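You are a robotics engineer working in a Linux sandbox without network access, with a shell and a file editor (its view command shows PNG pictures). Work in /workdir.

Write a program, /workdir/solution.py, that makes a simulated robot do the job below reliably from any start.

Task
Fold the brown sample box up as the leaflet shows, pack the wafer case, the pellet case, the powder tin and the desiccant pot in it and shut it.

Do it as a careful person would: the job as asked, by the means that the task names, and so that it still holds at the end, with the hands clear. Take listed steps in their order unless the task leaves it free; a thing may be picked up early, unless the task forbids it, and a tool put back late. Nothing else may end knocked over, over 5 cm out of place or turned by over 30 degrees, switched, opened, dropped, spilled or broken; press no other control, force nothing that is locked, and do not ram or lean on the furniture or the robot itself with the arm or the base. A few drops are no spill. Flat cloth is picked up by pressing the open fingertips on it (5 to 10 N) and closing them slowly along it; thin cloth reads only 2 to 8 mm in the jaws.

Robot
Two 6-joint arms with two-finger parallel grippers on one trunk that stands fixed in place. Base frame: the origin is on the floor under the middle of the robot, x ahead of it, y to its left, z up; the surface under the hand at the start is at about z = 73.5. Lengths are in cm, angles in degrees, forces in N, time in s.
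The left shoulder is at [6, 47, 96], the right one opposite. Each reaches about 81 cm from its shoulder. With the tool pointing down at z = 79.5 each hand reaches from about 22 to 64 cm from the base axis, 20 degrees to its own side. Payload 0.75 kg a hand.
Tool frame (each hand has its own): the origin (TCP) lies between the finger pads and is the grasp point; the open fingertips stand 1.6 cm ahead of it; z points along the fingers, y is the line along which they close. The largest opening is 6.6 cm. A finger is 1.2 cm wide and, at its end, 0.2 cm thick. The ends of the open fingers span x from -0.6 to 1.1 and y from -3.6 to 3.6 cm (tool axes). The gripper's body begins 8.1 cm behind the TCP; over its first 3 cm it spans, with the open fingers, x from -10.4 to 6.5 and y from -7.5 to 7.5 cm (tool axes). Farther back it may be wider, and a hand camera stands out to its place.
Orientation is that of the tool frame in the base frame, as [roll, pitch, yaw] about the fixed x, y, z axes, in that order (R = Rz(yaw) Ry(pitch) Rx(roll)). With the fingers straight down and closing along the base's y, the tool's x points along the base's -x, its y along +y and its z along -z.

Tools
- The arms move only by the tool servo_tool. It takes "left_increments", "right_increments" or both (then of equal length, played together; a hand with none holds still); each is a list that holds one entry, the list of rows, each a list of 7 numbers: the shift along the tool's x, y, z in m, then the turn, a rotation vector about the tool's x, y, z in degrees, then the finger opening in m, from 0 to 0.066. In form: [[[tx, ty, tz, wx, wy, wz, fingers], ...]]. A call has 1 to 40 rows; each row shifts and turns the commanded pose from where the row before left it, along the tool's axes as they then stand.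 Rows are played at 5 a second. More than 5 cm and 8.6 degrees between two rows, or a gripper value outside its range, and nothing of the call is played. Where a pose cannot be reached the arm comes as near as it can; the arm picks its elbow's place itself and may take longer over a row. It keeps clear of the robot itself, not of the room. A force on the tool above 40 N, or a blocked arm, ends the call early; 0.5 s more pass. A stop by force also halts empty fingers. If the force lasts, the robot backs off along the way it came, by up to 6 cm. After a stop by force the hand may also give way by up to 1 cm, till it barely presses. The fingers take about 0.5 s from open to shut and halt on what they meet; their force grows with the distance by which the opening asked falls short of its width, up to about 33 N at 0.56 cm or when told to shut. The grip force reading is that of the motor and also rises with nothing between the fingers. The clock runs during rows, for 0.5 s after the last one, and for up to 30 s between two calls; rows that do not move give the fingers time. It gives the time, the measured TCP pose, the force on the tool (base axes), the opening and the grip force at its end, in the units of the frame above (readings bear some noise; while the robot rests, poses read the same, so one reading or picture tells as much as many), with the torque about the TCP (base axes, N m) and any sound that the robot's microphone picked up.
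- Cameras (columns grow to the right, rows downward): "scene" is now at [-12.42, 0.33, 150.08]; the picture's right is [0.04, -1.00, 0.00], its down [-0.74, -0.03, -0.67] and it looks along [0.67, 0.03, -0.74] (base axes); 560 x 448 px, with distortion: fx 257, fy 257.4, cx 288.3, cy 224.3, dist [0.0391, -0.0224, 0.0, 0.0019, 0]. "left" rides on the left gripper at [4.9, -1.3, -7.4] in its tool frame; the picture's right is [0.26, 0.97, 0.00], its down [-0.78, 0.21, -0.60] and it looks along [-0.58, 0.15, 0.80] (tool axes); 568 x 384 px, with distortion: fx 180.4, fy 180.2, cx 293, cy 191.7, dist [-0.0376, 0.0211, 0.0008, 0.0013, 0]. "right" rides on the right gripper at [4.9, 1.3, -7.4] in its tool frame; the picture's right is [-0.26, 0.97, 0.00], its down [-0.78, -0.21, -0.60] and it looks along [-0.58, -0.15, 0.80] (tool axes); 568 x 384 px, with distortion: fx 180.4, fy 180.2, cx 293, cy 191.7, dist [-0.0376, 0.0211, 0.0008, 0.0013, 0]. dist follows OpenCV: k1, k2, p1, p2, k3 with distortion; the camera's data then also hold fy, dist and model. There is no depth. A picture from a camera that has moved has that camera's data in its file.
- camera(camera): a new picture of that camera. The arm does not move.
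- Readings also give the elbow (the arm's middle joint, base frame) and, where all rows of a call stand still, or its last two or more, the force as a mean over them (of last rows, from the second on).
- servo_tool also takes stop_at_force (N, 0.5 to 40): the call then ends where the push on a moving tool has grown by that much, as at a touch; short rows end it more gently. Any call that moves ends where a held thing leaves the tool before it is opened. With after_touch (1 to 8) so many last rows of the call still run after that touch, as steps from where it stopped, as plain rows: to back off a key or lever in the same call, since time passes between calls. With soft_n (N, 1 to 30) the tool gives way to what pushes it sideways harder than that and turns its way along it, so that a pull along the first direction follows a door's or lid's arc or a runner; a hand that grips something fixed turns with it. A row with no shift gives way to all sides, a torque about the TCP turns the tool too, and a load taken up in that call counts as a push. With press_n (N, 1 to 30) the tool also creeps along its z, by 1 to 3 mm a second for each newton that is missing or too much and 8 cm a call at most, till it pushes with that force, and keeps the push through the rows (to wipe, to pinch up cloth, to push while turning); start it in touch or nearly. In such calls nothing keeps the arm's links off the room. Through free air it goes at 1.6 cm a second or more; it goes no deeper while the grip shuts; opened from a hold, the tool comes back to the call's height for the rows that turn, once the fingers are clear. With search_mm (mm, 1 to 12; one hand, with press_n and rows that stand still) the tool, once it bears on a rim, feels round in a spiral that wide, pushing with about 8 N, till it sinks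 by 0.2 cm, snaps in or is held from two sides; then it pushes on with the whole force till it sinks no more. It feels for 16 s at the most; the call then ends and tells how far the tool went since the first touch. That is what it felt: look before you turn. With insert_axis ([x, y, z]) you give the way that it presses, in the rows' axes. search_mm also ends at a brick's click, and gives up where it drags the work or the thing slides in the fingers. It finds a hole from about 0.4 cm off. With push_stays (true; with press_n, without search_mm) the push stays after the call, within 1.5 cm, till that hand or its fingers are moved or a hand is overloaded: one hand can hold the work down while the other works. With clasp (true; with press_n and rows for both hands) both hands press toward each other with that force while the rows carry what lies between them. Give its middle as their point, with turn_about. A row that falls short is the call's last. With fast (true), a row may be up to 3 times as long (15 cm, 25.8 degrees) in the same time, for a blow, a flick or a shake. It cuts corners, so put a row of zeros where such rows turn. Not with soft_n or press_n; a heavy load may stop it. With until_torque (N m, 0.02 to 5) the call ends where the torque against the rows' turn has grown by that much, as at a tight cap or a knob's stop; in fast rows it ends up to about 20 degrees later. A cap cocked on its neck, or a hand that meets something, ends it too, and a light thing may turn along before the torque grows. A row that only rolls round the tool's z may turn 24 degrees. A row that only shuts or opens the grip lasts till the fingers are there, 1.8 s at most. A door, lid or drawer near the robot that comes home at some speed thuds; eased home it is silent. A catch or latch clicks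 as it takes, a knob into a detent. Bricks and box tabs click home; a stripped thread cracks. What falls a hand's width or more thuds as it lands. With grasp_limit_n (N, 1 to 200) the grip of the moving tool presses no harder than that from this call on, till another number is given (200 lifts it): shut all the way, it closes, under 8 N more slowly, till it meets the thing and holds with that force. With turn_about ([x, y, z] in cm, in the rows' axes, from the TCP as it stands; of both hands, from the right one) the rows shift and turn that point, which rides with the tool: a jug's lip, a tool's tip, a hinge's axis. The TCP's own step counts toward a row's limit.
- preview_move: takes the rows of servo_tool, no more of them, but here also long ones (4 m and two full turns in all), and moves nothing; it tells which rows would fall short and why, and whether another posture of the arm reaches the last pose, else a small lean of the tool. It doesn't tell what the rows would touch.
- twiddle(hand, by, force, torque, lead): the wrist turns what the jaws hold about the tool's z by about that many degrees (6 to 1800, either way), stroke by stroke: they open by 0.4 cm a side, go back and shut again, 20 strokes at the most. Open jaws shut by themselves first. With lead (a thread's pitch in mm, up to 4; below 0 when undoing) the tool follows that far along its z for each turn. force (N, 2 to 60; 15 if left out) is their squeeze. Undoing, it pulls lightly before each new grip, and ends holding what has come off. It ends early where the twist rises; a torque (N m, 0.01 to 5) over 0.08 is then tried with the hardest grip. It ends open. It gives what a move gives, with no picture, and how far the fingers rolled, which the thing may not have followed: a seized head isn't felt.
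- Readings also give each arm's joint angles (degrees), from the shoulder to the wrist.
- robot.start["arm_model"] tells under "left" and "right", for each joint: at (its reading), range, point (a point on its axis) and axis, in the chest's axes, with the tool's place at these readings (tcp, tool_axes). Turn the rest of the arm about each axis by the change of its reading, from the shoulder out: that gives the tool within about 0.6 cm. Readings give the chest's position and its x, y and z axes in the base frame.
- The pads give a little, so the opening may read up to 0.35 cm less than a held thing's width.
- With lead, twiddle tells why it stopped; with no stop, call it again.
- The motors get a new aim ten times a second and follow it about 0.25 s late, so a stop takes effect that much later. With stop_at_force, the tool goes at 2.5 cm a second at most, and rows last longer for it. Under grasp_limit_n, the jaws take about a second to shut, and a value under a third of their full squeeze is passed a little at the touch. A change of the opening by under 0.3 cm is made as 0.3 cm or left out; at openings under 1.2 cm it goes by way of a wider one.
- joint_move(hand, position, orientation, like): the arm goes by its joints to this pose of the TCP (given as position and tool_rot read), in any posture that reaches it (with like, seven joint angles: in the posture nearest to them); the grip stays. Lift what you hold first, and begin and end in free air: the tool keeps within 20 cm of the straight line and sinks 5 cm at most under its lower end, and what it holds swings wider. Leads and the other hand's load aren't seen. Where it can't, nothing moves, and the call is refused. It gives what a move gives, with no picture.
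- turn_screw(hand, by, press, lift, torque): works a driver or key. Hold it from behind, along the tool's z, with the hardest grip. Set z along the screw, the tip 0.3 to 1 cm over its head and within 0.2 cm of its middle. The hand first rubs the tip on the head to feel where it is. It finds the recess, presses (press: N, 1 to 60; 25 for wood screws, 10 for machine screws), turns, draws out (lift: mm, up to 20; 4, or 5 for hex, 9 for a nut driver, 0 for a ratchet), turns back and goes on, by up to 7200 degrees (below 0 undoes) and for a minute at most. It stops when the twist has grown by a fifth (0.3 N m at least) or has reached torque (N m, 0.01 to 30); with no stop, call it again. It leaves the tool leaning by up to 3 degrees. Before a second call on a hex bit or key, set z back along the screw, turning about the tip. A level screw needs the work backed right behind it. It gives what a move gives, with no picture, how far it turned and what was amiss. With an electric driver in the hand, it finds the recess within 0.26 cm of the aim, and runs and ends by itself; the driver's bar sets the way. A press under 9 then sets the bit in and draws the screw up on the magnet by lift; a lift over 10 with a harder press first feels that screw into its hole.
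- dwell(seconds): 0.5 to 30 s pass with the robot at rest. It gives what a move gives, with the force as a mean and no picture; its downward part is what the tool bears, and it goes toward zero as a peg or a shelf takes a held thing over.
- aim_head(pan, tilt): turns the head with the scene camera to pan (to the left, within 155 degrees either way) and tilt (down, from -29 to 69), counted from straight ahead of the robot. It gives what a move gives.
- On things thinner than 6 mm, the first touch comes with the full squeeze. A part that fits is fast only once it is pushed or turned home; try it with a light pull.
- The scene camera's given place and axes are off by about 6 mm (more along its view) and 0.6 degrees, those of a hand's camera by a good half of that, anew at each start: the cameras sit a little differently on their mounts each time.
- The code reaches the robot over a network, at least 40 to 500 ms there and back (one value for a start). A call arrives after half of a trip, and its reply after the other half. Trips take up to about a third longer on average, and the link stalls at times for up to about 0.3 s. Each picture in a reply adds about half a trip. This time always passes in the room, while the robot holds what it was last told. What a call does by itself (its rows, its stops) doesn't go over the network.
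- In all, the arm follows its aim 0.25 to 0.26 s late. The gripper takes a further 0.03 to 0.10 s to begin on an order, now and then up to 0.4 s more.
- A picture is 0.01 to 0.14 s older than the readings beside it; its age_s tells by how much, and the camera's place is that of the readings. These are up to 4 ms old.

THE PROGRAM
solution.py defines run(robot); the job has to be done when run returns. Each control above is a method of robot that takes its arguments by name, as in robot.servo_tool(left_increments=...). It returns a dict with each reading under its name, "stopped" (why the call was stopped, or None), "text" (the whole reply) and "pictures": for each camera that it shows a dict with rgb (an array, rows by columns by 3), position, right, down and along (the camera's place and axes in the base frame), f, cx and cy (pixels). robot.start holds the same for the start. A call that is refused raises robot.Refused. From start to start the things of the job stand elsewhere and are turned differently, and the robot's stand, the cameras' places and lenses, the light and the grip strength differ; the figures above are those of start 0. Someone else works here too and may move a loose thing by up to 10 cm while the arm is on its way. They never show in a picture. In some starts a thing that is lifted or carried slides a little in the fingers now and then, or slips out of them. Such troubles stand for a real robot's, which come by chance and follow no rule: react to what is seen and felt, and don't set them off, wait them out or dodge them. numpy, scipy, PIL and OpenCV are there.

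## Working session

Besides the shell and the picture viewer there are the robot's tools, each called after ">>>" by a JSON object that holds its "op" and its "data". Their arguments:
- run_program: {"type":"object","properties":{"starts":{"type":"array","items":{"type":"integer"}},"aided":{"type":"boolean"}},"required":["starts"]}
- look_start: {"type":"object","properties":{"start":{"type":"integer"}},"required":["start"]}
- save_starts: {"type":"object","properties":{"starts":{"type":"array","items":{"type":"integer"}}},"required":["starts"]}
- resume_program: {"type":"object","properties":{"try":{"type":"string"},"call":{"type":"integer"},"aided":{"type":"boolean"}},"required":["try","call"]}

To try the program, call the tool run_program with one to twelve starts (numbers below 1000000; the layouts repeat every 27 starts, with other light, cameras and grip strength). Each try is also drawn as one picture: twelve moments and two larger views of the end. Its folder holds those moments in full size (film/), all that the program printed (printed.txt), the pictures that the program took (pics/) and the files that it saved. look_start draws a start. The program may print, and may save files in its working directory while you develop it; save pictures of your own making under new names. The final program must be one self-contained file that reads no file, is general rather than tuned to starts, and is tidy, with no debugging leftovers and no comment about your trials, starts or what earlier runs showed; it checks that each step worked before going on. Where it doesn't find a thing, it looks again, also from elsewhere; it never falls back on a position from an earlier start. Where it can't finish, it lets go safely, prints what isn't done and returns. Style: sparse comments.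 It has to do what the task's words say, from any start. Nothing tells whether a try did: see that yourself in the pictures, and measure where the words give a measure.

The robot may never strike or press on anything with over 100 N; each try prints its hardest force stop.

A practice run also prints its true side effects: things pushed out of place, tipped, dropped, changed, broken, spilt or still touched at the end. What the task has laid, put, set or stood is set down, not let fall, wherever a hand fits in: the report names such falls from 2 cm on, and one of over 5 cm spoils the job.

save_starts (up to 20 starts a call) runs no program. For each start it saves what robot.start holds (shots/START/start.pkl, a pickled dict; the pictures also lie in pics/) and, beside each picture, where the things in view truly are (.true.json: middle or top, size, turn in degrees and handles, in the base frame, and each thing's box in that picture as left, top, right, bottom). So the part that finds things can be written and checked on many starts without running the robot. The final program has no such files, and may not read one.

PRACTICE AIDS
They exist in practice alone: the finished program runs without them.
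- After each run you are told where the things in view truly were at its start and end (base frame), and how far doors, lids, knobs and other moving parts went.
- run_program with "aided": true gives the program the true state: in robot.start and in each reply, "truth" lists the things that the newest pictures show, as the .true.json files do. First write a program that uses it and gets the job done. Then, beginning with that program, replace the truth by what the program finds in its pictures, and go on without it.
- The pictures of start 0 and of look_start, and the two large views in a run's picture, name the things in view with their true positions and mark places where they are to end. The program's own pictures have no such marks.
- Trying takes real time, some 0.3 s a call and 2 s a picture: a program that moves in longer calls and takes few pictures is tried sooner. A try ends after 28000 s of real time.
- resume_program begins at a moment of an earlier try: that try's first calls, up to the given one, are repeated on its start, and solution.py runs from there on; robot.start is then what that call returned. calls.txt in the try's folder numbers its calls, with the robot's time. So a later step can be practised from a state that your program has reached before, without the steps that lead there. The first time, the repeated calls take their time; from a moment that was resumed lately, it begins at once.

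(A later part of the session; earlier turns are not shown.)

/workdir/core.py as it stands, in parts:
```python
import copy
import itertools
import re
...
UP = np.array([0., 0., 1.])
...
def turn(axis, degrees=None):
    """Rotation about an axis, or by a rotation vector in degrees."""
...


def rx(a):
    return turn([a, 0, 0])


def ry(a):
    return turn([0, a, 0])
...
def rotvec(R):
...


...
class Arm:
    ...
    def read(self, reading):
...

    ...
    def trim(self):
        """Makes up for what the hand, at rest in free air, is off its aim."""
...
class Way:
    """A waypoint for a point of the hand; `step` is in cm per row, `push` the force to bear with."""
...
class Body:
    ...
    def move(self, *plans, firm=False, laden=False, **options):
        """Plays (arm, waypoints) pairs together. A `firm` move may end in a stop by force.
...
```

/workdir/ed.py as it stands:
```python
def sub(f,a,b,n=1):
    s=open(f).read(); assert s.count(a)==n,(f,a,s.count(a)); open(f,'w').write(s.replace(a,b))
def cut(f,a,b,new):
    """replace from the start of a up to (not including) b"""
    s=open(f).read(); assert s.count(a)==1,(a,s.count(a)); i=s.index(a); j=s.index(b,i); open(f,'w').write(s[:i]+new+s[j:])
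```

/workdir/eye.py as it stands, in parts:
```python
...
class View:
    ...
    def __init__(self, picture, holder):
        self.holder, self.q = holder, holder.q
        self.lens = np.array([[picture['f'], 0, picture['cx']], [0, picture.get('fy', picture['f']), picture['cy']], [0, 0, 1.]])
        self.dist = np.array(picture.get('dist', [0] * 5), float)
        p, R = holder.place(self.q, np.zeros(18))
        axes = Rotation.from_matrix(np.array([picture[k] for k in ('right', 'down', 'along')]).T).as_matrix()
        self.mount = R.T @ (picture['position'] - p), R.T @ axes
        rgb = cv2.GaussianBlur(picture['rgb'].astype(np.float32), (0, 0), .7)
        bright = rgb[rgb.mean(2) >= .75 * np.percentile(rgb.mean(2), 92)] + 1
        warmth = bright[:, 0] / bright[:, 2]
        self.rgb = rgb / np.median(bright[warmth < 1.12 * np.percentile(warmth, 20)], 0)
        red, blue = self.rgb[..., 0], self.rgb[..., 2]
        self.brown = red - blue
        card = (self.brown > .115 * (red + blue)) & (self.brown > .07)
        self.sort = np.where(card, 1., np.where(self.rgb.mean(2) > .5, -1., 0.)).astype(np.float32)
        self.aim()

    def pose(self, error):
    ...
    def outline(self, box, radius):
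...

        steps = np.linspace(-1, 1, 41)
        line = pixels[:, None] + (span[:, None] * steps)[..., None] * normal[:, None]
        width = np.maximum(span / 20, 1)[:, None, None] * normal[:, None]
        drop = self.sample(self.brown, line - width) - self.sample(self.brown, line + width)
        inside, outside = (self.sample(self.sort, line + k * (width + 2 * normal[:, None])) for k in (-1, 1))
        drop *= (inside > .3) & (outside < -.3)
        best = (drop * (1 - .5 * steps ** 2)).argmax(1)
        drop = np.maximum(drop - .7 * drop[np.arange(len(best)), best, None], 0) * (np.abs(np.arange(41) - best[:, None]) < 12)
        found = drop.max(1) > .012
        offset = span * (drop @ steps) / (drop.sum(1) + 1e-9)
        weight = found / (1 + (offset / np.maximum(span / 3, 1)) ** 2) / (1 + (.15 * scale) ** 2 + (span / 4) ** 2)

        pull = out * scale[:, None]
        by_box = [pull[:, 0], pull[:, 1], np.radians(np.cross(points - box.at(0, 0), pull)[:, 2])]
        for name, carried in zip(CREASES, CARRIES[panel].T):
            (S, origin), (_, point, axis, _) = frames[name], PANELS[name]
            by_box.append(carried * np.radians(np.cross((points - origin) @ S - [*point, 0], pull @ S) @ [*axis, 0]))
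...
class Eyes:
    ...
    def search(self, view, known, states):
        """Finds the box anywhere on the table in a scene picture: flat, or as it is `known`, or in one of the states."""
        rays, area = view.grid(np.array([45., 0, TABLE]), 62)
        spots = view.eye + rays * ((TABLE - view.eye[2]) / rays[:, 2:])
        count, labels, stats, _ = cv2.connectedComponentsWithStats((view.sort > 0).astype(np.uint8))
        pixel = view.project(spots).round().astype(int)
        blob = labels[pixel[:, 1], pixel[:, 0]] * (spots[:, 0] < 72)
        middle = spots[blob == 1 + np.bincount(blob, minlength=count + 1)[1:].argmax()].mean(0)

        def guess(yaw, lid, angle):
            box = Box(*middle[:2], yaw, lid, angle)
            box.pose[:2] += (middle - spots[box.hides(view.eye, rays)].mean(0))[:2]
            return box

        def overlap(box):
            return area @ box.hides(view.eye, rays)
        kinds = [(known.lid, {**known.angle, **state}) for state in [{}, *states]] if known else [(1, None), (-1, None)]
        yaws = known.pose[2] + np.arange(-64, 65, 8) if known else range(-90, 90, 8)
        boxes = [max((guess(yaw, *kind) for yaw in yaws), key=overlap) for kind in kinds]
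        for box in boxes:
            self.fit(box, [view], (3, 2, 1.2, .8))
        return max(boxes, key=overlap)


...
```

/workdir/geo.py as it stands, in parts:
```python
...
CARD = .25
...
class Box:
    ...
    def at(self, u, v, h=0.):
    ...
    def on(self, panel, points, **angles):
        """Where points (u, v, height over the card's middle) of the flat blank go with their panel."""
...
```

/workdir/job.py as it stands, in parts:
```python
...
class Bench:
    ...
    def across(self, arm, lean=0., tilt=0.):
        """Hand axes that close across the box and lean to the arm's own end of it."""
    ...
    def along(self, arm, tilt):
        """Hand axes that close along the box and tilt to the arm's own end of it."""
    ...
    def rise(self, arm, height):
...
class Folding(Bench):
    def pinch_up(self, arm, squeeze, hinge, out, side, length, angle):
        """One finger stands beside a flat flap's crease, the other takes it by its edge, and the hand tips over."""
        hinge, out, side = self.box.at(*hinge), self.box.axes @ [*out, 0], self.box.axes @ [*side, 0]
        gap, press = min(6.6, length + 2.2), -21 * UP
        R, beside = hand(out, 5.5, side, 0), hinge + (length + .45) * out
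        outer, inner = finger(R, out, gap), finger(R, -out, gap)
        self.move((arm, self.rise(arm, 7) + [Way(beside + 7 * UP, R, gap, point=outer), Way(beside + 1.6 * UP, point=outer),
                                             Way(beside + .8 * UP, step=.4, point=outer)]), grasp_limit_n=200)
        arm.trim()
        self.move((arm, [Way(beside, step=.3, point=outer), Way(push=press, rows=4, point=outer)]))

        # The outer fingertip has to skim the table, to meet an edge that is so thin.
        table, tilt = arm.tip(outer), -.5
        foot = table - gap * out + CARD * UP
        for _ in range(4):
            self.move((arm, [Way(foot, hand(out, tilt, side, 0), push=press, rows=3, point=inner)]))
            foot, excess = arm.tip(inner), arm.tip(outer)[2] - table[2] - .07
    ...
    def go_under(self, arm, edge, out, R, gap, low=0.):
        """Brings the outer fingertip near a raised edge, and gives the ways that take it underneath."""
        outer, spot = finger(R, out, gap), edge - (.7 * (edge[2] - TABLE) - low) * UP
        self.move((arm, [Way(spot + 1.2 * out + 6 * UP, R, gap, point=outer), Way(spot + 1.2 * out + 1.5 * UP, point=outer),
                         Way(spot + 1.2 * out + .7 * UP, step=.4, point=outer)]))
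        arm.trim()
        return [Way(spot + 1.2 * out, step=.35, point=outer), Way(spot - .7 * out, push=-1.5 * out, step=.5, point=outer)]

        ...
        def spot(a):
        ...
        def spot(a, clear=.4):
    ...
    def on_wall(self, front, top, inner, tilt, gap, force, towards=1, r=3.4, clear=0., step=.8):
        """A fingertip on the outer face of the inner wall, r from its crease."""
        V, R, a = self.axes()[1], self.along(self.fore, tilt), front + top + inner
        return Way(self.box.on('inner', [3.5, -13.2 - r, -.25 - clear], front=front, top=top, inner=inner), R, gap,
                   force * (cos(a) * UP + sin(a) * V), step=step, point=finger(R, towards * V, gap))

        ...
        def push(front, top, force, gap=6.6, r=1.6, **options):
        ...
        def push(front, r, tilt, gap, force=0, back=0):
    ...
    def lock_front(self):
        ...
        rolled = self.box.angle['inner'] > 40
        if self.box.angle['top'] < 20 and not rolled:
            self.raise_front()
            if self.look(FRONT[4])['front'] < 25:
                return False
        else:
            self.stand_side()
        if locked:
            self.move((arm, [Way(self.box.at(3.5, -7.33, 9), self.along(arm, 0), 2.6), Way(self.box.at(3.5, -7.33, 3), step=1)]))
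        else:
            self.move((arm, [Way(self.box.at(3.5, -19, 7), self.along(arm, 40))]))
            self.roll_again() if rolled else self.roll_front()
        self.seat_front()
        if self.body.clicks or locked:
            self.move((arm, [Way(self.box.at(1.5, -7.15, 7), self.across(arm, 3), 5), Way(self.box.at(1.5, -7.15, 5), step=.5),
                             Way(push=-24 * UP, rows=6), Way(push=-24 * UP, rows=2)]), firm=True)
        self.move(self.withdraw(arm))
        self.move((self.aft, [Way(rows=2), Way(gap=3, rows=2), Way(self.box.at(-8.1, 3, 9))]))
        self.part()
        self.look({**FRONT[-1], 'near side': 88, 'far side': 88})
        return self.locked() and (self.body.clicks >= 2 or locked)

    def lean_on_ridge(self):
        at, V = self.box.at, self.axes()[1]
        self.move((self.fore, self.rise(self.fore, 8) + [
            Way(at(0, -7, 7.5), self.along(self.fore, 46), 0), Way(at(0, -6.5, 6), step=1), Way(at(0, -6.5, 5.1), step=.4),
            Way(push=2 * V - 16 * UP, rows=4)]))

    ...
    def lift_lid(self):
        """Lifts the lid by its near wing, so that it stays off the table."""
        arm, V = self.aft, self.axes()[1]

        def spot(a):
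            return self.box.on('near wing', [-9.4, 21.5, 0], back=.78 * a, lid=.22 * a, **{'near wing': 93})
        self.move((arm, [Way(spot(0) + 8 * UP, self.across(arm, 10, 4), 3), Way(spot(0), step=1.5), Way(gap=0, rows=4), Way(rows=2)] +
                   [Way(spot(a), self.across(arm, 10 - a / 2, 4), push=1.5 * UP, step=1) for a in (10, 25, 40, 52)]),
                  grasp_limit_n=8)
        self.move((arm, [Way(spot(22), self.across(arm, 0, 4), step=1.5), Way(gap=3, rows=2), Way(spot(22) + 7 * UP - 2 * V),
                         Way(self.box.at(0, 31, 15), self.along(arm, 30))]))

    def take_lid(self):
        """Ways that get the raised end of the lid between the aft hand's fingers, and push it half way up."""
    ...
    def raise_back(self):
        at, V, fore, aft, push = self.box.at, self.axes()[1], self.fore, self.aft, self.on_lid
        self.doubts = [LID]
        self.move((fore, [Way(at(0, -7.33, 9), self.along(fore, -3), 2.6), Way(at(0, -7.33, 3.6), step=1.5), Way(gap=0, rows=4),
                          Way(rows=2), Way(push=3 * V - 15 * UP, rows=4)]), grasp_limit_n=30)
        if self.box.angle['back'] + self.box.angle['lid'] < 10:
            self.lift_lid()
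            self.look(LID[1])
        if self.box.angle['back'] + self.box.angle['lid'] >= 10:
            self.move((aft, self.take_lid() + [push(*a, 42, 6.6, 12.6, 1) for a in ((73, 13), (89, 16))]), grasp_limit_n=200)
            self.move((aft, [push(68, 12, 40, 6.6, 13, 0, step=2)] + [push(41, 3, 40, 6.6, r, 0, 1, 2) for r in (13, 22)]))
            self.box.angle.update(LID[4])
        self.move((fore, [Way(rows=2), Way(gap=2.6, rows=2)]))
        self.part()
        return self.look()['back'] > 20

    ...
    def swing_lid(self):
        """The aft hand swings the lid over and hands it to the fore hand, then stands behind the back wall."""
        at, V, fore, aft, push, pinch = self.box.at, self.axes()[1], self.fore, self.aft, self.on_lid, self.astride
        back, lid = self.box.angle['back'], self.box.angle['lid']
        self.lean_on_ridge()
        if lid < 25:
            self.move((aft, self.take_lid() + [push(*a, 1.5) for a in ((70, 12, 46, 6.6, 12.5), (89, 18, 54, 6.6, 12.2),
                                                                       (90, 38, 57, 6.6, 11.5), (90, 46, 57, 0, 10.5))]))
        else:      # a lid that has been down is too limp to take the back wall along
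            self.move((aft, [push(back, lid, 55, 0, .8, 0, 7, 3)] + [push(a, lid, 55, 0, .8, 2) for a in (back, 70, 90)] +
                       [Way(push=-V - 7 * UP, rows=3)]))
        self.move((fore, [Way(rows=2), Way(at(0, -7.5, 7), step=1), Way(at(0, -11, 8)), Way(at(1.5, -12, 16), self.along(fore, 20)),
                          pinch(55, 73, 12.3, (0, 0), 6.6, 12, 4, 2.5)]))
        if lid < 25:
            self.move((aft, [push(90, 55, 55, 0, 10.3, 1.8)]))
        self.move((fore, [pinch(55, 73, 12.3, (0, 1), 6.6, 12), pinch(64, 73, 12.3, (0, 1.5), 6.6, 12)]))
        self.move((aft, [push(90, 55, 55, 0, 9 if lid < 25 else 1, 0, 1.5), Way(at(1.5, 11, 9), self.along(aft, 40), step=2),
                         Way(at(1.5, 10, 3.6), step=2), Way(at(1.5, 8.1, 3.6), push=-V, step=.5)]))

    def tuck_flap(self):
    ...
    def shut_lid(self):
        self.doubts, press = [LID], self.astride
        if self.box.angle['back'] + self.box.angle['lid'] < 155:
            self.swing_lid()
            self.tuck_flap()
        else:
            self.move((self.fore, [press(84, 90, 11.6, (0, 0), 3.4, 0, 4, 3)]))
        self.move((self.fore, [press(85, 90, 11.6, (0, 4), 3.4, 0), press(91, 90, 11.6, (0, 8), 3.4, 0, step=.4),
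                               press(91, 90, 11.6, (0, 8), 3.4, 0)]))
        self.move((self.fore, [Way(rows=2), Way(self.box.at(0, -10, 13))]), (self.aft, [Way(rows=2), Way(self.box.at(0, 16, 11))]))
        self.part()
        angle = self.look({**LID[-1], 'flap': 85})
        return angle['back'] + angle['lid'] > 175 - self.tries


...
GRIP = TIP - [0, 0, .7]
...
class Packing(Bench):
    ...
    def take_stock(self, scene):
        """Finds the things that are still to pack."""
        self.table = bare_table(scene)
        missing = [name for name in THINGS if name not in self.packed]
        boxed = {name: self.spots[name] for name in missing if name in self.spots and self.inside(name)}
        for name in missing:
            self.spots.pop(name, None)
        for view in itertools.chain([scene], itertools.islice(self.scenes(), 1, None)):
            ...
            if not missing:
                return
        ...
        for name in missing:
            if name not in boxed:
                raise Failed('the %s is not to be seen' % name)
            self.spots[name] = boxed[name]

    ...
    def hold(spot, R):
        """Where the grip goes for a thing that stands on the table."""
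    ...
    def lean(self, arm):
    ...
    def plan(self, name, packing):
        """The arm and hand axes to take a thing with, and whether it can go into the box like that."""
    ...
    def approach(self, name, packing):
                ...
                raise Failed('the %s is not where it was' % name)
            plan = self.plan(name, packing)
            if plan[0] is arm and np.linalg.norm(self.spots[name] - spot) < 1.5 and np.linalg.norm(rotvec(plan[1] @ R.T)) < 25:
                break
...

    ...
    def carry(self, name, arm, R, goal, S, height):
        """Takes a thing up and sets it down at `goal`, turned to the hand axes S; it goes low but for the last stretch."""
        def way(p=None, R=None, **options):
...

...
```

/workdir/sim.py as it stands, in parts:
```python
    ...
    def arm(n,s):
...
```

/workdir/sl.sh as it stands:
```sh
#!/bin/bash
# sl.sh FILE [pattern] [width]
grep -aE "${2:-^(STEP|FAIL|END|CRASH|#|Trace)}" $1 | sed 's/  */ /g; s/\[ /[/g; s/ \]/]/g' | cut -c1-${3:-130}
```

```bash
cd /workdir && cp solution.py /tmp/before.py && python3 - <<'E'
from ed import *
sub('eye.py',"""        self.lens = np.array([[picture['f'], 0, picture['cx']], [0, picture.get('fy', picture['f']), picture['cy']], [0, 0, 1.]])""",
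"""        self.lens = np.array([[picture['f'], 0, picture['cx']],
                              [0, picture.get('fy', picture['f']), picture['cy']], [0, 0, 1.]])""")
sub('eye.py',"""        drop = np.maximum(drop - .7 * drop[np.arange(len(best)), best, None], 0) * (np.abs(np.arange(41) - best[:, None]) < 12)""",
"""        drop = np.maximum(drop - .7 * drop[np.arange(len(best)), best, None], 0)
        drop *= np.abs(np.arange(41) - best[:, None]) < 12""")
sub('eye.py',"""        kinds = [(known.lid, {**known.angle, **state}) for state in [{}, *states]] if known else [(1, None), (-1, None)]
        yaws = known.pose[2] + np.arange(-64, 65, 8) if known else range(-90, 90, 8)
""","""        kinds, yaws = [(1, None), (-1, None)], range(-90, 90, 8)
        if known:
            kinds = [(known.lid, {**known.angle, **state}) for state in [{}, *states]]
            yaws = known.pose[2] + np.arange(-64, 65, 8)
""") if "kinds = [(known.lid, {**known.angle, **state}) for state in [{}, *states]] if known" in open('eye.py').read() else None
J='job.py'
sub(J,"""        self.move((arm, self.rise(arm, 7) + [Way(beside + 7 * UP, R, gap, point=outer), Way(beside + 1.6 * UP, point=outer),
                                             Way(beside + .8 * UP, step=.4, point=outer)]), grasp_limit_n=200)""",
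"""        self.move((arm, self.rise(arm, 7) + [Way(beside + 7 * UP, R, gap, point=outer),
                                             Way(beside + 1.6 * UP, point=outer),
                                             Way(beside + .8 * UP, step=.4, point=outer)]), grasp_limit_n=200)""")
sub(J,"""        self.move((arm, [Way(spot + 1.2 * out + 6 * UP, R, gap, point=outer), Way(spot + 1.2 * out + 1.5 * UP, point=outer),
                         Way(spot + 1.2 * out + .7 * UP, step=.4, point=outer)]))
        arm.trim()
        return [Way(spot + 1.2 * out, step=.35, point=outer), Way(spot - .7 * out, push=-1.5 * out, step=.5, point=outer)]""",
"""        beside = spot + 1.2 * out
        self.move((arm, [Way(beside + 6 * UP, R, gap, point=outer), Way(beside + 1.5 * UP, point=outer),
                         Way(beside + .7 * UP, step=.4, point=outer)]))
        arm.trim()
        return [Way(beside, step=.35, point=outer), Way(spot - .7 * out, push=-1.5 * out, step=.5, point=outer)]""")
sub(J,"""        return Way(self.box.on('inner', [3.5, -13.2 - r, -.25 - clear], front=front, top=top, inner=inner), R, gap,""","""        return Way(self.box.on('inner', [3.5, -13.2 - r, -.25 - clear], front=front, top=top, inner=inner), R, gap,""")
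sub(J,"""            self.move((arm, [Way(self.box.at(3.5, -7.33, 9), self.along(arm, 0), 2.6), Way(self.box.at(3.5, -7.33, 3), step=1)]))""",
"""            self.move((arm, [Way(self.box.at(3.5, -7.33, 9), self.along(arm, 0), 2.6),
                             Way(self.box.at(3.5, -7.33, 3), step=1)]))""")
sub(J,"""            self.move((arm, [Way(self.box.at(1.5, -7.15, 7), self.across(arm, 3), 5), Way(self.box.at(1.5, -7.15, 5), step=.5),
                             Way(push=-24 * UP, rows=6), Way(push=-24 * UP, rows=2)]), firm=True)""",
"""            self.move((arm, [Way(self.box.at(1.5, -7.15, 7), self.across(arm, 3), 5),
                             Way(self.box.at(1.5, -7.15, 5), step=.5),
                             Way(push=-24 * UP, rows=6), Way(push=-24 * UP, rows=2)]), firm=True)""")
sub(J,"""            Way(at(0, -7, 7.5), self.along(self.fore, 46), 0), Way(at(0, -6.5, 6), step=1), Way(at(0, -6.5, 5.1), step=.4),
            Way(push=2 * V - 16 * UP, rows=4)]))""","""            Way(at(0, -7, 7.5), self.along(self.fore, 46), 0), Way(at(0, -6.5, 6), step=1),
            Way(at(0, -6.5, 5.1), step=.4), Way(push=2 * V - 16 * UP, rows=4)]))""")
sub(J,"""        self.move((arm, [Way(spot(0) + 8 * UP, self.across(arm, 10, 4), 3), Way(spot(0), step=1.5), Way(gap=0, rows=4), Way(rows=2)] +
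                   [Way(spot(a), self.across(arm, 10 - a / 2, 4), push=1.5 * UP, step=1) for a in (10, 25, 40, 52)]),
                  grasp_limit_n=8)
        self.move((arm, [Way(spot(22), self.across(arm, 0, 4), step=1.5), Way(gap=3, rows=2), Way(spot(22) + 7 * UP - 2 * V),
                         Way(self.box.at(0, 31, 15), self.along(arm, 30))]))""",
"""        lift = [Way(spot(a), self.across(arm, 10 - a / 2, 4), push=1.5 * UP, step=1) for a in (10, 25, 40, 52)]
        self.move((arm, [Way(spot(0) + 8 * UP, self.across(arm, 10, 4), 3), Way(spot(0), step=1.5),
                         Way(gap=0, rows=4), Way(rows=2), *lift]), grasp_limit_n=8)
        self.move((arm, [Way(spot(22), self.across(arm, 0, 4), step=1.5), Way(gap=3, rows=2),
                         Way(spot(22) + 7 * UP - 2 * V), Way(self.box.at(0, 31, 15), self.along(arm, 30))]))""")
sub(J,"""        self.move((fore, [Way(at(0, -7.33, 9), self.along(fore, -3), 2.6), Way(at(0, -7.33, 3.6), step=1.5), Way(gap=0, rows=4),
                          Way(rows=2), Way(push=3 * V - 15 * UP, rows=4)]), grasp_limit_n=30)""",
"""        self.move((fore, [Way(at(0, -7.33, 9), self.along(fore, -3), 2.6), Way(at(0, -7.33, 3.6), step=1.5),
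                          Way(gap=0, rows=4), Way(rows=2), Way(push=3 * V - 15 * UP, rows=4)]), grasp_limit_n=30)""")
sub(J,"""            self.move((aft, self.take_lid() + [push(*a, 42, 6.6, 12.6, 1) for a in ((73, 13), (89, 16))]), grasp_limit_n=200)
            self.move((aft, [push(68, 12, 40, 6.6, 13, 0, step=2)] + [push(41, 3, 40, 6.6, r, 0, 1, 2) for r in (13, 22)]))""",
"""            self.move((aft, self.take_lid() + [push(73, 13, 42, 6.6, 12.6, 1), push(89, 16, 42, 6.6, 12.6, 1)]),
                      grasp_limit_n=200)
            self.move((aft, [push(68, 12, 40, 6.6, 13, 0, step=2), push(41, 3, 40, 6.6, 13, 0, 1, 2),
                             push(41, 3, 40, 6.6, 22, 0, 1, 2)]))""")
sub(J,"""            self.move((aft, self.take_lid() + [push(*a, 1.5) for a in ((70, 12, 46, 6.6, 12.5), (89, 18, 54, 6.6, 12.2),
                                                                       (90, 38, 57, 6.6, 11.5), (90, 46, 57, 0, 10.5))]))""",
"""            self.move((aft, self.take_lid() + [push(70, 12, 46, 6.6, 12.5, 1.5), push(89, 18, 54, 6.6, 12.2, 1.5),
                                               push(90, 38, 57, 6.6, 11.5, 1.5), push(90, 46, 57, 0, 10.5, 1.5)]))""")
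sub(J,"""            self.move((aft, [push(back, lid, 55, 0, .8, 0, 7, 3)] + [push(a, lid, 55, 0, .8, 2) for a in (back, 70, 90)] +
                       [Way(push=-V - 7 * UP, rows=3)]))""",
"""            arc = [push(a, lid, 55, 0, .8, 2) for a in (back, 70, 90)]
            self.move((aft, [push(back, lid, 55, 0, .8, 0, 7, 3), *arc, Way(push=-V - 7 * UP, rows=3)]))""")
sub(J,"""        self.move((fore, [Way(rows=2), Way(at(0, -7.5, 7), step=1), Way(at(0, -11, 8)), Way(at(1.5, -12, 16), self.along(fore, 20)),
                          pinch(55, 73, 12.3, (0, 0), 6.6, 12, 4, 2.5)]))""",
"""        self.move((fore, [Way(rows=2), Way(at(0, -7.5, 7), step=1), Way(at(0, -11, 8)),
                          Way(at(1.5, -12, 16), self.along(fore, 20)), pinch(55, 73, 12.3, (0, 0), 6.6, 12, 4, 2.5)]))""")
sub(J,"""        self.move((aft, [push(90, 55, 55, 0, 9 if lid < 25 else 1, 0, 1.5), Way(at(1.5, 11, 9), self.along(aft, 40), step=2),
                         Way(at(1.5, 10, 3.6), step=2), Way(at(1.5, 8.1, 3.6), push=-V, step=.5)]))""",
"""        self.move((aft, [push(90, 55, 55, 0, 9 if lid < 25 else 1, 0, 1.5),
                         Way(at(1.5, 11, 9), self.along(aft, 40), step=2), Way(at(1.5, 10, 3.6), step=2),
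                         Way(at(1.5, 8.1, 3.6), push=-V, step=.5)]))""")
sub(J,"""        self.move((self.fore, [Way(rows=2), Way(self.box.at(0, -10, 13))]), (self.aft, [Way(rows=2), Way(self.box.at(0, 16, 11))]))""",
"""        self.move((self.fore, [Way(rows=2), Way(self.box.at(0, -10, 13))]),
                  (self.aft, [Way(rows=2), Way(self.box.at(0, 16, 11))]))""")
sub(J,"""            plan = self.plan(name, packing)
            if plan[0] is arm and np.linalg.norm(self.spots[name] - spot) < 1.5 and np.linalg.norm(rotvec(plan[1] @ R.T)) < 25:""",
"""            plan, moved = self.plan(name, packing), np.linalg.norm(self.spots[name] - spot)
            if plan[0] is arm and moved < 1.5 and np.linalg.norm(rotvec(plan[1] @ R.T)) < 25:""")
sub(J,'''"""Takes a thing up and sets it down at `goal`, turned to the hand axes S; it goes low but for the last stretch."""''','''"""Takes a thing up and sets it down at `goal`, turned to the hand axes S; it goes low where it can."""''')
sub('core.py','''def rx(a):
    return turn([a, 0, 0])


''','')
sub('core.py','import copy\n','''"""Folds the sample box with both hands, packs the four things in it and shuts it.

The box is modelled as hinged panels and followed by its outline in the pictures. Lengths are in cm."""
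import copy
''')
E
awk 'length>120{print FILENAME": "FNR": "length": "$0}' core.py geo.py eye.py job.py; grep -n "rx(" sim2.py dev2.py sim.py mock.py | head
```

```text
eye.py: 224: 121:         """Finds the box anywhere on the table in a scene picture: flat, or as it is `known`, or in one of the states."""
job.py: 334: 121:         self.move((self.aft, [Way(self.box.at(-8.1, .5, .6), self.across(self.aft, 32, 1), push=self.aft.push, rows=6)]))
job.py: 692: 124:                 self.move((arm, [Way([*here[:2], start[2] + height], point=GRIP), Way(start + height * UP, R, point=GRIP)]))
job.py: 746: 121:             self.carry(name, arm, R, self.hold(self.box.at(*slot), R) + CARD * UP, self.across(arm, self.lean(arm)), 6.5)
```

```bash
cd /workdir && python3 - <<'E'
from ed import *
J='job.py'
sub('eye.py','''"""Finds the box anywhere on the table in a scene picture: flat, or as it is `known`, or in one of the states."""''','''"""Finds the box anywhere in a scene picture: flat, or as it is `known`, or in one of the states."""''')
sub(J,"""        self.move((self.aft, [Way(self.box.at(-8.1, .5, .6), self.across(self.aft, 32, 1), push=self.aft.push, rows=6)]))""",
"""        arm = self.aft
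        self.move((arm, [Way(self.box.at(-8.1, .5, .6), self.across(arm, 32, 1), push=arm.push, rows=6)]))""")
sub(J,"""                self.move((arm, [Way([*here[:2], start[2] + height], point=GRIP), Way(start + height * UP, R, point=GRIP)]))""",
"""                self.move((arm, [Way([*here[:2], start[2] + height], point=GRIP),
                                 Way(start + height * UP, R, point=GRIP)]))""")
sub(J,"""            self.carry(name, arm, R, self.hold(self.box.at(*slot), R) + CARD * UP, self.across(arm, self.lean(arm)), 6.5)""",
"""            goal = self.hold(self.box.at(*slot), R) + CARD * UP
            self.carry(name, arm, R, goal, self.across(arm, self.lean(arm)), 6.5)""")
E
awk 'length>120{print FILENAME": "FNR": "length": "$0}' core.py geo.py eye.py job.py; python3 mk2.py clean; diff /tmp/before.py solution.py | grep -c '^[<>]'; python3 mk2.py && timeout 570 python3 sim2.py 23 2>&1 | tail -5
```

```text
96
Trying again: the fingers missed the powder tin
Trying again: the fingers missed the powder tin
Trying again: the fingers missed the powder tin
Not done: make room; get ready; fold the near side up; fold the far side up; fold the back ears in; fold the front ears in; lock the front wall; fold the far wing up; fold the near wing up; fold the flap up; square the back ears; pack the wafer case; pack the pellet case; pack the powder tin; pack the desiccant pot; raise the back wall; shut the lid
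END 23 115 48
```

```bash
cd /workdir && cat sim2.py | head -40; grep -aE "FIND|find|STEP|FAIL" log.txt | tail -30; grep -aE "FIND|find|STEP|FAIL" runs/051_start158/log.txt | head -14
```

```text
"""end-to-end local test with synthetic pictures: sim2.py LAYOUT"""
exec(open('/workdir/sim.py').read().split("if __name__")[0].replace(
 '<geom name="leaflet" type="box" pos=".68 0 .86" size=".01 .22 .125"','<geom name="leaflet" type="box" pos="{edge/100+.355+.054} 0 .868" euler="0 22 0" size=".002 .22 .143"').replace('<freejoint/>','<joint type="free" armature="3e-5" damping="1e-4"/>').replace(
 ' mass=".03" friction=".5"',' contype="2" conaffinity="4" mass=".03" friction=".5"').replace(' density="220"',' contype="5" density="220"').replace('priority="2" friction','contype="5" priority="2" friction').replace(
 '<geom name="plate"','<geom type="plane" size="1 1 1" pos="0 0 .735" contype="0" conaffinity="2"/><geom name="plate"'))
COL={'wafer case':((.2,.2,.22),(.3,.3,.32)),'pellet case':((.15,.3,.7),(.3,.5,.9)),'powder tin':((.6,.6,.6),(1.03,1.03,1.03)),'desiccant pot':((.85,.4,.2),(1.05,.65,.45))}
class Sim2(Sim):
    def __init__(s,n):
        os.environ['EDGE']='33.3' if n in(12,19,23) else '28.5'; s.edge=float(os.environ['EDGE'])
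        T={t['name']:t for f in('scene','left','right') for t in json.load(open(f'/workdir/shots/{n}/pics/000_{f}.true.json'))['things']}
        load=json.load; json.load=lambda f:{'things':list(T.values())}; Sim.__init__(s,n); json.load=load
        s.mount={}; s.heard=False
        for a,A in s.arm.items():
            c=s.start['pictures'][a]; p,R=A.chain(A.q)[:2]; s.mount[a]=R.T@(c['position']-p),R.T@np.array([c[k] for k in('right','down','along')]).T
        s.V={}; m=s.m
            S=m.geom_size[g]; t=m.geom_type[g]; i=m.geom_dataid[g]
            if not m.geom_contype[g] or m.geom(g).name=='table': continue
            if t==7: V=m.mesh_vert[m.mesh_vertadr[i]:m.mesh_vertadr[i]+m.mesh_vertnum[i]]
            elif t==6: V=np.array([[a,b,c] for a in(-1,1) for b in(-1,1) for c in(-1,1)])*S
            else: V=np.array([[S[0]*cos(a),S[0]*sin(a),c*S[1]] for a in range(0,360,15 if t==5 else 60) for c in(-1,1)])
            s.V[g]=V*100
    def reply(s,txt=''):
        if s.locked and not s.heard: s.heard=True; txt+='\nheard: click, click\n'
        o=Sim.reply(s,txt); o['truth']=s.truth(); return o
    def joint_move(s,hand,position,orientation,like):
        S=s.cmd[hand]; S[0]=np.array(position); S[1]=Rotation.from_euler('xyz',orientation,degrees=True).as_matrix()
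        return s.servo_tool(**{hand+'_increments':[[[0,0,0,0,0,0,float(np.clip(s.d.ctrl[6 if hand=='left' else 13]*2,0,.066))]]]})
    def camera(s,camera):
        m,d=s.m,s.d; c=dict(s.start['pictures'][camera]); c['dist']=np.zeros(5); c['fy']=c['f']; h,w=c['rgb'].shape[:2]
        if camera!='scene':
            b=d.body(camera+'hand'); R=b.xmat.reshape(3,3); c['position']=b.xpos*100+R@s.mount[camera][0]; A=R@s.mount[camera][1]
        else: A=np.array([c[k] for k in('right','down','along')]).T
        A=Rotation.from_matrix(A).as_matrix(); c['right'],c['down'],c['along']=A.T; eye=c['position']; im=np.full((h,w,3),105,np.uint8)
        def paint(P,col):
            X=(P-eye)@A; f=X[:,2]>1
            if not f.any(): return
            X=np.vstack([X[f]]+[a+(b-a)*(1-a[2])/(b[2]-a[2]) for a in X[f] for b in X[~f]])
            px=X[:,:2]/X[:,2:]*c['f']+[c['cx'],c['cy']]
            cv2.fillConvexPoly(big,cv2.convexHull((((px+.5)*3-.5)*4).clip(-4e5,4e5).astype(np.int32)),tuple(float(x)*200 for x in col),8,2)
STEP calibrate call 0 t 0
STEP make_room call 30 t 39.6
 find 32 pel 0.74 [54.6 33.8] d [-0.1 -0.4  0.9]
 find 32 des 0.77 [ 50.4 -26.6] d [-0.8 -0.1  1. ]
 find 32 waf 0.75 [44.2 39.6] d [ 0.1 -0.4  0.9]
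 find 32 pow 0.70 [ 67.2 -25.4] d [-0.8 -0.3  1. ]
FIND 34 des 0.95 [ 50.3 -26.9] d [-0.9 -0.4  1. ]
STEP park desiccant pot call 34 t 49.6
 find 40 pel 0.73 [54.6 33.8] d [-0.1 -0.4  0.9]
 find 40 des 0.81 [ 47.6 -34.2] d [-0.8 -0.1  1. ]
 find 40 waf 0.75 [44.2 39.6] d [ 0.1 -0.4  0.9]
 find 40 pow 0.69 [ 67.2 -25.4] d [-0.8 -0.3  1. ]
STEP fold_side -1 call 44 t 71.0
STEP pinch_up 9 37 call 50 t 83.1grep: log.txt: No such file or directory
```

```bash
cd /workdir && sed -n 40,80p sim2.py | cut -c1-220; ls -t /tmp | head
```

```text
            cv2.fillConvexPoly(big,cv2.convexHull((((px+.5)*3-.5)*4).clip(-4e5,4e5).astype(np.int32)),tuple(float(x)*200 for x in col),8,2)
        big=cv2.resize(im,None,fx=3,fy=3); paint(np.array([[x,y,TABLE] for x in(s.edge,120) for y in(-60,90)]),(1,1,1)); G=[]
        for g,V in s.V.items():
            P=V@d.geom_xmat[g].reshape(3,3).T+d.geom_xpos[g]*100; n=m.geom(g).name
            if n.startswith(camera) and 'finger' not in n: continue
            G.append((-1e3 if P[:,2].max()<TABLE+.6 else -np.linalg.norm(P.mean(0)-eye),g,n,P,V))
        for _,g,n,P,V in sorted(G,key=lambda x:x[:2]):
            if n in COL:
                paint(P,COL[n][0]); top=P[V[:,2]>0]; paint(top,COL[n][1]); paint((top-top.mean(0))*.6+top.mean(0),(1,1,1))
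            else: paint(P,(.15,.15,.15) if n.startswith(('left ','right ','plate')) else (.85,.8,.73) if n=='leaflet' else (.9,.75,.55))
        c['rgb']=cv2.resize(big,(w,h),interpolation=cv2.INTER_AREA); s.last=c['rgb']
        return {'pictures':{camera:c},'truth':s.truth()}
if __name__=='__main__':
    n=int(sys.argv[1]); src=os.path.abspath('solution.py'); D='/tmp/m%d'%n; os.makedirs(D,exist_ok=True); os.chdir(D); os.system('rm -f log.* views.pkl')
    S=Sim2(n); import time; t=time.time()
    runpy.run_path(src)['run'](S); print('END',n,'%.0f'%S.d.time,'%.0f'%(time.time()-t))
bash_jobs.1000
bash_tool_aeedc602-4a4d-455d-b647-ceb38d04b045
m23
before.py
m12
m0
m4
o1.txt
o0.txt
m1
```

```bash
cd /workdir && ./sl.sh /tmp/m23/log.txt "FIND|find|STEP|FAIL" | head -20
```

```text
STEP calibrate call 0 t 0
STEP make_room call 30 t 25.4
 find 32 pel 0.76 [54.6 34.2] d [-0.1 0. 0.9]
 find 32 des 0.74 [51.2 -26.4] d [-0. 0.1 1.]
 find 32 waf 0.78 [44.2 40.] d [0.1 0. 0.9]
 find 32 pow 0.50 [34.2 -16.] d [-33.8 9. 1.]
FIND 34 des 0.94 [51.2 -26.5] d [0. 0. 1.]
STEP park desiccant pot call 34 t 29.0
 find 40 pel 0.76 [54.6 34.2] d [-0.1 0. 0.9]
 find 40 des 0.75 [49.8 -33.4] d [0. 0. 1.]
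 find 40 waf 0.78 [44.2 40.] d [0.1 0. 0.9]
 find 40 pow 0.50 [34.2 -16.] d [-33.8 9. 1.]
FIND 42 pow 0.36 [34.6 -17.2] d [-33.4 7.8 1.]
FIND 42 pow 0.36 [34.6 -17.2] d [-33.4 7.8 1.]
STEP park powder tin call 42 t 43.2
FAIL park the fingers missed the powder tin
FAIL make_room the fingers missed the powder tin
STEP regroup call 43 t 46.3
STEP make_room call 44 t 48.6
 find 46 pel 0.76 [54.6 34.2] d [-0.1 0. 0.9]
```

```bash
cd /workdir && python3 - <<'E'
from ed import *
sub('job.py',"""            if name not in boxed:
                raise Failed""","""            if name not in boxed:
                self.mistaken[name] = []
                raise Failed""")
E
python3 mk2.py && timeout 570 python3 sim2.py 12 2>&1 | tail -3; python3 mk2.py clean; md5sum solution.py; cp solution.py final_v1.py; python3 -c "
for s in (185,167,168,160,161,163,170,171,177,186,187,162): print(s,s%27,end='; ')"
```

```text
The box is folded, packed and shut.
END 12 711 127
6fdc86a40f0dd216e0af272c4360f2a7  solution.py
185 23; 167 5; 168 6; 160 25; 161 26; 163 1; 170 8; 171 9; 177 15; 186 24; 187 25; 162 0; 
```

>>> {"op": "run_program", "data": {"starts": [185,167,168,160,161,163,170,171,177,186,162,174]}}

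```text
start 185: the program ran to its end; ended at 877 s after 423 calls; force stops 0; side effects: none; picture: runs/052_start185/film.png
truly, at the start (base frame, cm): brown sample box middle [45.5, -1.0, 73.6], turned 0.0 degrees; wafer case middle [44.1, 40.0, 74.4], turned 31.0 degrees; brown sample box inside top [45.5, -0.8, 73.8], turned 0.0 degrees; pellet case middle [54.7, 34.2, 74.4], turned 41.0 degrees; powder tin middle [68.0, -25.0, 74.5], turned -76.0 degrees; desiccant pot middle [51.2, -26.5, 74.5], turned 132.0 degrees; brown sample box left lid wing middle [35.9, 18.9, 73.6], turned to 0.0 degrees (shut 90.0, open 0.0); brown sample box lid middle [45.4, 18.6, 73.6], turned to 0.0 degrees (shut 90.0, open 0.0); brown sample box left front ear middle [35.0, -11.3, 73.6], turned to -0.0 degrees (shut 90.0, open 0.0); brown sample box lid flap middle [45.4, 27.7, 73.6], turned to 0.0 degrees (shut 90.0, open 0.0); brown sample box left back ear middle [34.9, 9.0, 73.6], turned to 0.0 degrees (shut 90.0, open 0.0); brown sample box left side middle [35.0, -1.1, 73.6], turned to -0.0 degrees (shut 90.0, open 0.0); brown sample box front wall middle [45.6, -11.1, 73.6], turned to -0.0 degrees (shut 90.0, open 0.0); brown sample box wall top middle [45.6, -13.8, 73.6], turned to -0.0 degrees (shut 90.0, open 0.0); brown sample box back wall middle [45.5, 9.1, 73.6], turned to -0.0 degrees (shut 90.0, open 0.0); brown sample box inner wall middle [45.6, -16.5, 73.6], turned to 0.0 degrees (shut 90.0, open 0.0)
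truly, at the end (base frame, cm): brown sample box middle [43.0, -4.3, 73.6], turned 3.0 degrees; brown sample box wall top middle [43.3, -11.6, 78.4], turned to 92.2 degrees (shut 90.0, open 0.0); brown sample box front wall middle [43.3, -12.0, 76.1], turned to 89.4 degrees (shut 90.0, open 0.0); brown sample box inner wall middle [43.3, -11.3, 76.1], turned to 87.2 degrees (shut 90.0, open 0.0); brown sample box lid flap middle [43.3, -10.8, 76.4], turned to 86.3 degrees (shut 90.0, open 0.0); column lid middle [61.1, 69.5, 74.5], turned -180.0 degrees; relief valve middle [68.0, 61.5, 75.5], turned -180.0 degrees
truly, parts that move: brown sample box left lid wing turns from 90 (shut) to 0 (open) degrees: 0 at the start, 0 to 172 on the way, 90.3 at the end; brown sample box lid turns from 90 (shut) to 0 (open) degrees: 0 at the start, -0.2 to 93.2 on the way, 93.1 at the end; brown sample box left front ear turns from 90 (shut) to 0 (open) degrees: -0 at the start, -28.2 to 152.7 on the way, 89.6 at the end; brown sample box lid flap turns from 90 (shut) to 0 (open) degrees: 0 at the start, 0 to 111.4 on the way, 86.3 at the end; brown sample box left back ear turns from 90 (shut) to 0 (open) degrees: 0 at the start, -28.2 to 166.4 on the way, 89.4 at the end; brown sample box left side turns from 90 (shut) to 0 (open) degrees: -0 at the start, -0 to 147.8 on the way, 89.6 at the end; brown sample box front wall turns from 90 (shut) to 0 (open) degrees: -0 at the start, -0.2 to 91 on the way, 89.4 at the end; brown sample box wall top turns from 90 (shut) to 0 (open) degrees: -0 at the start, -0 to 92.2 on the way, 92.2 at the end
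Trying again: the fingers missed the wafer case
The box is folded, packed and shut.

start 167: the program ran to its end; ended at 801 s after 406 calls; force stops 0; side effects: none; picture: runs/052_start167/film.png
truly, at the start (base frame, cm): brown sample box middle [46.3, 3.4, 73.6], turned 3.0 degrees; wafer case middle [40.8, 45.2, 74.4], turned -163.0 degrees; brown sample box inside top [46.3, 3.6, 73.8], turned 3.0 degrees; pellet case middle [55.6, 37.8, 74.4], turned 36.0 degrees; powder tin middle [46.0, -20.0, 74.5], turned -151.0 degrees; desiccant pot middle [34.8, -15.5, 74.5], turned 0.0 degrees; brown sample box left front ear middle [36.3, -7.3, 73.6], turned to -0.0 degrees (shut 90.0, open 0.0); brown sample box left side middle [35.8, 2.9, 73.6], turned to -0.0 degrees (shut 90.0, open 0.0); brown sample box front wall middle [46.8, -6.7, 73.6], turned to -0.0 degrees (shut 90.0, open 0.0); brown sample box wall top middle [46.9, -9.4, 73.6], turned to -0.0 degrees (shut 90.0, open 0.0); brown sample box inner wall middle [47.0, -12.1, 73.6], turned to 0.0 degrees (shut 90.0, open 0.0); brown sample box left lid wing middle [35.9, 22.9, 73.6], turned to 0.0 degrees (shut 90.0, open 0.0); brown sample box lid flap middle [45.1, 32.1, 73.6], turned to 0.0 degrees (shut 90.0, open 0.0); brown sample box lid middle [45.5, 23.0, 73.6], turned to 0.0 degrees (shut 90.0, open 0.0); brown sample box left back ear middle [35.4, 12.9, 73.6], turned to 0.0 degrees (shut 90.0, open 0.0); brown sample box right front ear middle [57.3, -6.4, 73.6], turned to -0.0 degrees (shut 90.0, open 0.0)
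truly, at the end (base frame, cm): brown sample box middle [43.2, -4.7, 73.6], turned -1.0 degrees; brown sample box inside top [43.2, -4.5, 73.8], turned -1.0 degrees; brown sample box wall top middle [43.1, -12.1, 78.4], turned to 91.8 degrees (shut 90.0, open 0.0); brown sample box front wall middle [43.1, -12.4, 76.1], turned to 89.5 degrees (shut 90.0, open 0.0); relief valve middle [63.0, 66.5, 75.5], turned 180.0 degrees; brown sample box inner wall middle [43.1, -11.7, 76.1], turned to 88.7 degrees (shut 90.0, open 0.0); column lid middle [56.1, 74.5, 74.5], turned 180.0 degrees; brown sample box lid flap middle [43.1, -11.3, 76.2], turned to 84.3 degrees (shut 90.0, open 0.0)
truly, parts that move: brown sample box left front ear turns from 90 (shut) to 0 (open) degrees: -0 at the start, -28.7 to 158.8 on the way, 90 at the end; brown sample box left side turns from 90 (shut) to 0 (open) degrees: -0 at the start, -0 to 148.1 on the way, 89.5 at the end; brown sample box front wall turns from 90 (shut) to 0 (open) degrees: -0 at the start, -0.2 to 90.9 on the way, 89.5 at the end; brown sample box wall top turns from 90 (shut) to 0 (open) degrees: -0 at the start, -0 to 91.8 on the way, 91.8 at the end; brown sample box inner wall turns from 90 (shut) to 0 (open) degrees: 0 at the start, 0 to 109.6 on the way, 88.7 at the end; brown sample box left lid wing turns from 90 (shut) to 0 (open) degrees: 0 at the start, 0 to 172 on the way, 89.5 at the end; brown sample box lid flap turns from 90 (shut) to 0 (open) degrees: 0 at the start, 0 to 108.8 on the way, 84.3 at the end; brown sample box lid turns from 90 (shut) to 0 (open) degrees: 0 at the start, -0.2 to 94 on the way, 93.9 at the end
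The box is folded, packed and shut.

start 168: the program ran to its end; ended at 791 s after 408 calls; force stops 0; side effects: none; picture: runs/052_start168/film.png
truly, at the start (base frame, cm): brown sample box middle [41.0, -0.4, 73.6], turned -25.0 degrees; wafer case middle [32.9, 23.8, 74.4], turned 43.0 degrees; brown sample box inside top [41.0, -0.2, 73.8], turned -25.0 degrees; pellet case middle [38.6, 34.0, 74.4], turned -35.0 degrees; powder tin middle [32.7, -25.9, 74.5], turned 91.0 degrees; desiccant pot middle [55.1, -28.7, 74.5], turned -151.0 degrees; brown sample box left lid wing middle [40.6, 21.7, 73.6], turned to 0.0 degrees (shut 90.0, open 0.0); brown sample box left back ear middle [35.5, 13.1, 73.6], turned to 0.0 degrees (shut 90.0, open 0.0); brown sample box lid middle [49.1, 17.5, 73.6], turned to 0.0 degrees (shut 90.0, open 0.0); brown sample box back wall middle [45.2, 8.8, 73.6], turned to -0.0 degrees (shut 90.0, open 0.0); brown sample box left side middle [31.4, 4.0, 73.6], turned to -0.0 degrees (shut 90.0, open 0.0); brown sample box lid flap middle [52.9, 25.7, 73.6], turned to 0.0 degrees (shut 90.0, open 0.0); brown sample box inner wall middle [34.5, -14.5, 73.6], turned to 0.0 degrees (shut 90.0, open 0.0); brown sample box wall top middle [35.6, -12.0, 73.6], turned to -0.0 degrees (shut 90.0, open 0.0); brown sample box front wall middle [36.7, -9.5, 73.6], turned to -0.0 degrees (shut 90.0, open 0.0); brown sample box right lid wing middle [57.9, 13.8, 73.6], turned to 0.0 degrees (shut 90.0, open 0.0)
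truly, at the end (base frame, cm): brown sample box middle [43.2, -4.4, 73.6], turned 0.0 degrees; brown sample box inside top [43.2, -4.3, 73.8], turned 0.0 degrees; column lid middle [56.1, 69.5, 74.5], turned 180.0 degrees; relief valve middle [63.0, 61.5, 75.5], turned 180.0 degrees; brown sample box wall top middle [43.2, -11.8, 78.4], turned to 91.1 degrees (shut 90.0, open 0.0); brown sample box front wall middle [43.2, -12.1, 76.1], turned to 89.4 degrees (shut 90.0, open 0.0); brown sample box inner wall middle [43.2, -11.4, 76.1], turned to 89.3 degrees (shut 90.0, open 0.0); brown sample box lid flap middle [43.2, -11.0, 76.2], turned to 84.4 degrees (shut 90.0, open 0.0)
truly, parts that move: brown sample box left lid wing turns from 90 (shut) to 0 (open) degrees: 0 at the start, 0 to 172 on the way, 89.2 at the end; brown sample box left back ear turns from 90 (shut) to 0 (open) degrees: 0 at the start, -28.9 to 167.1 on the way, 89.4 at the end; brown sample box lid turns from 90 (shut) to 0 (open) degrees: 0 at the start, -0.2 to 93.8 on the way, 93.8 at the end; brown sample box back wall turns from 90 (shut) to 0 (open) degrees: -0 at the start, -0.2 to 90.5 on the way, 87.4 at the end; brown sample box left side turns from 90 (shut) to 0 (open) degrees: -0 at the start, -0 to 148.1 on the way, 89.7 at the end; brown sample box lid flap turns from 90 (shut) to 0 (open) degrees: 0 at the start, 0 to 115.7 on the way, 84.4 at the end; brown sample box inner wall turns from 90 (shut) to 0 (open) degrees: 0 at the start, 0 to 110.3 on the way, 89.3 at the end; brown sample box wall top turns from 90 (shut) to 0 (open) degrees: -0 at the start, -0 to 91.2 on the way, 91.1 at the end
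The box is folded, packed and shut.

start 160: the program ran to its end; ended at 795 s after 401 calls; force stops 0; side effects: none; picture: runs/052_start160/film.png
truly, at the start (base frame, cm): brown sample box middle [47.4, 4.8, 73.6], turned 2.0 degrees; wafer case middle [38.1, 38.9, 74.4], turned 109.0 degrees; brown sample box inside top [47.4, 4.9, 73.8], turned 2.0 degrees; pellet case middle [62.0, 40.0, 74.4], turned -71.0 degrees; powder tin middle [36.8, -36.0, 74.5], turned -173.0 degrees; desiccant pot middle [31.0, -9.1, 74.5], turned -155.0 degrees; brown sample box left front ear middle [37.3, -5.9, 73.6], turned to -0.0 degrees (shut 90.0, open 0.0); brown sample box left side middle [36.9, 4.3, 73.6], turned to -0.0 degrees (shut 90.0, open 0.0); brown sample box front wall middle [47.8, -5.3, 73.6], turned to -0.0 degrees (shut 90.0, open 0.0); brown sample box wall top middle [48.0, -8.0, 73.6], turned to -0.0 degrees (shut 90.0, open 0.0); brown sample box inner wall middle [48.1, -10.7, 73.6], turned to 0.0 degrees (shut 90.0, open 0.0); brown sample box left back ear middle [36.5, 14.4, 73.6], turned to 0.0 degrees (shut 90.0, open 0.0); brown sample box left lid wing middle [37.1, 24.3, 73.6], turned to 0.0 degrees (shut 90.0, open 0.0); brown sample box back wall middle [47.0, 14.8, 73.6], turned to -0.0 degrees (shut 90.0, open 0.0); brown sample box right front ear middle [58.4, -5.0, 73.6], turned to -0.0 degrees (shut 90.0, open 0.0); brown sample box right side middle [58.0, 5.2, 73.6], turned to -0.0 degrees (shut 90.0, open 0.0)
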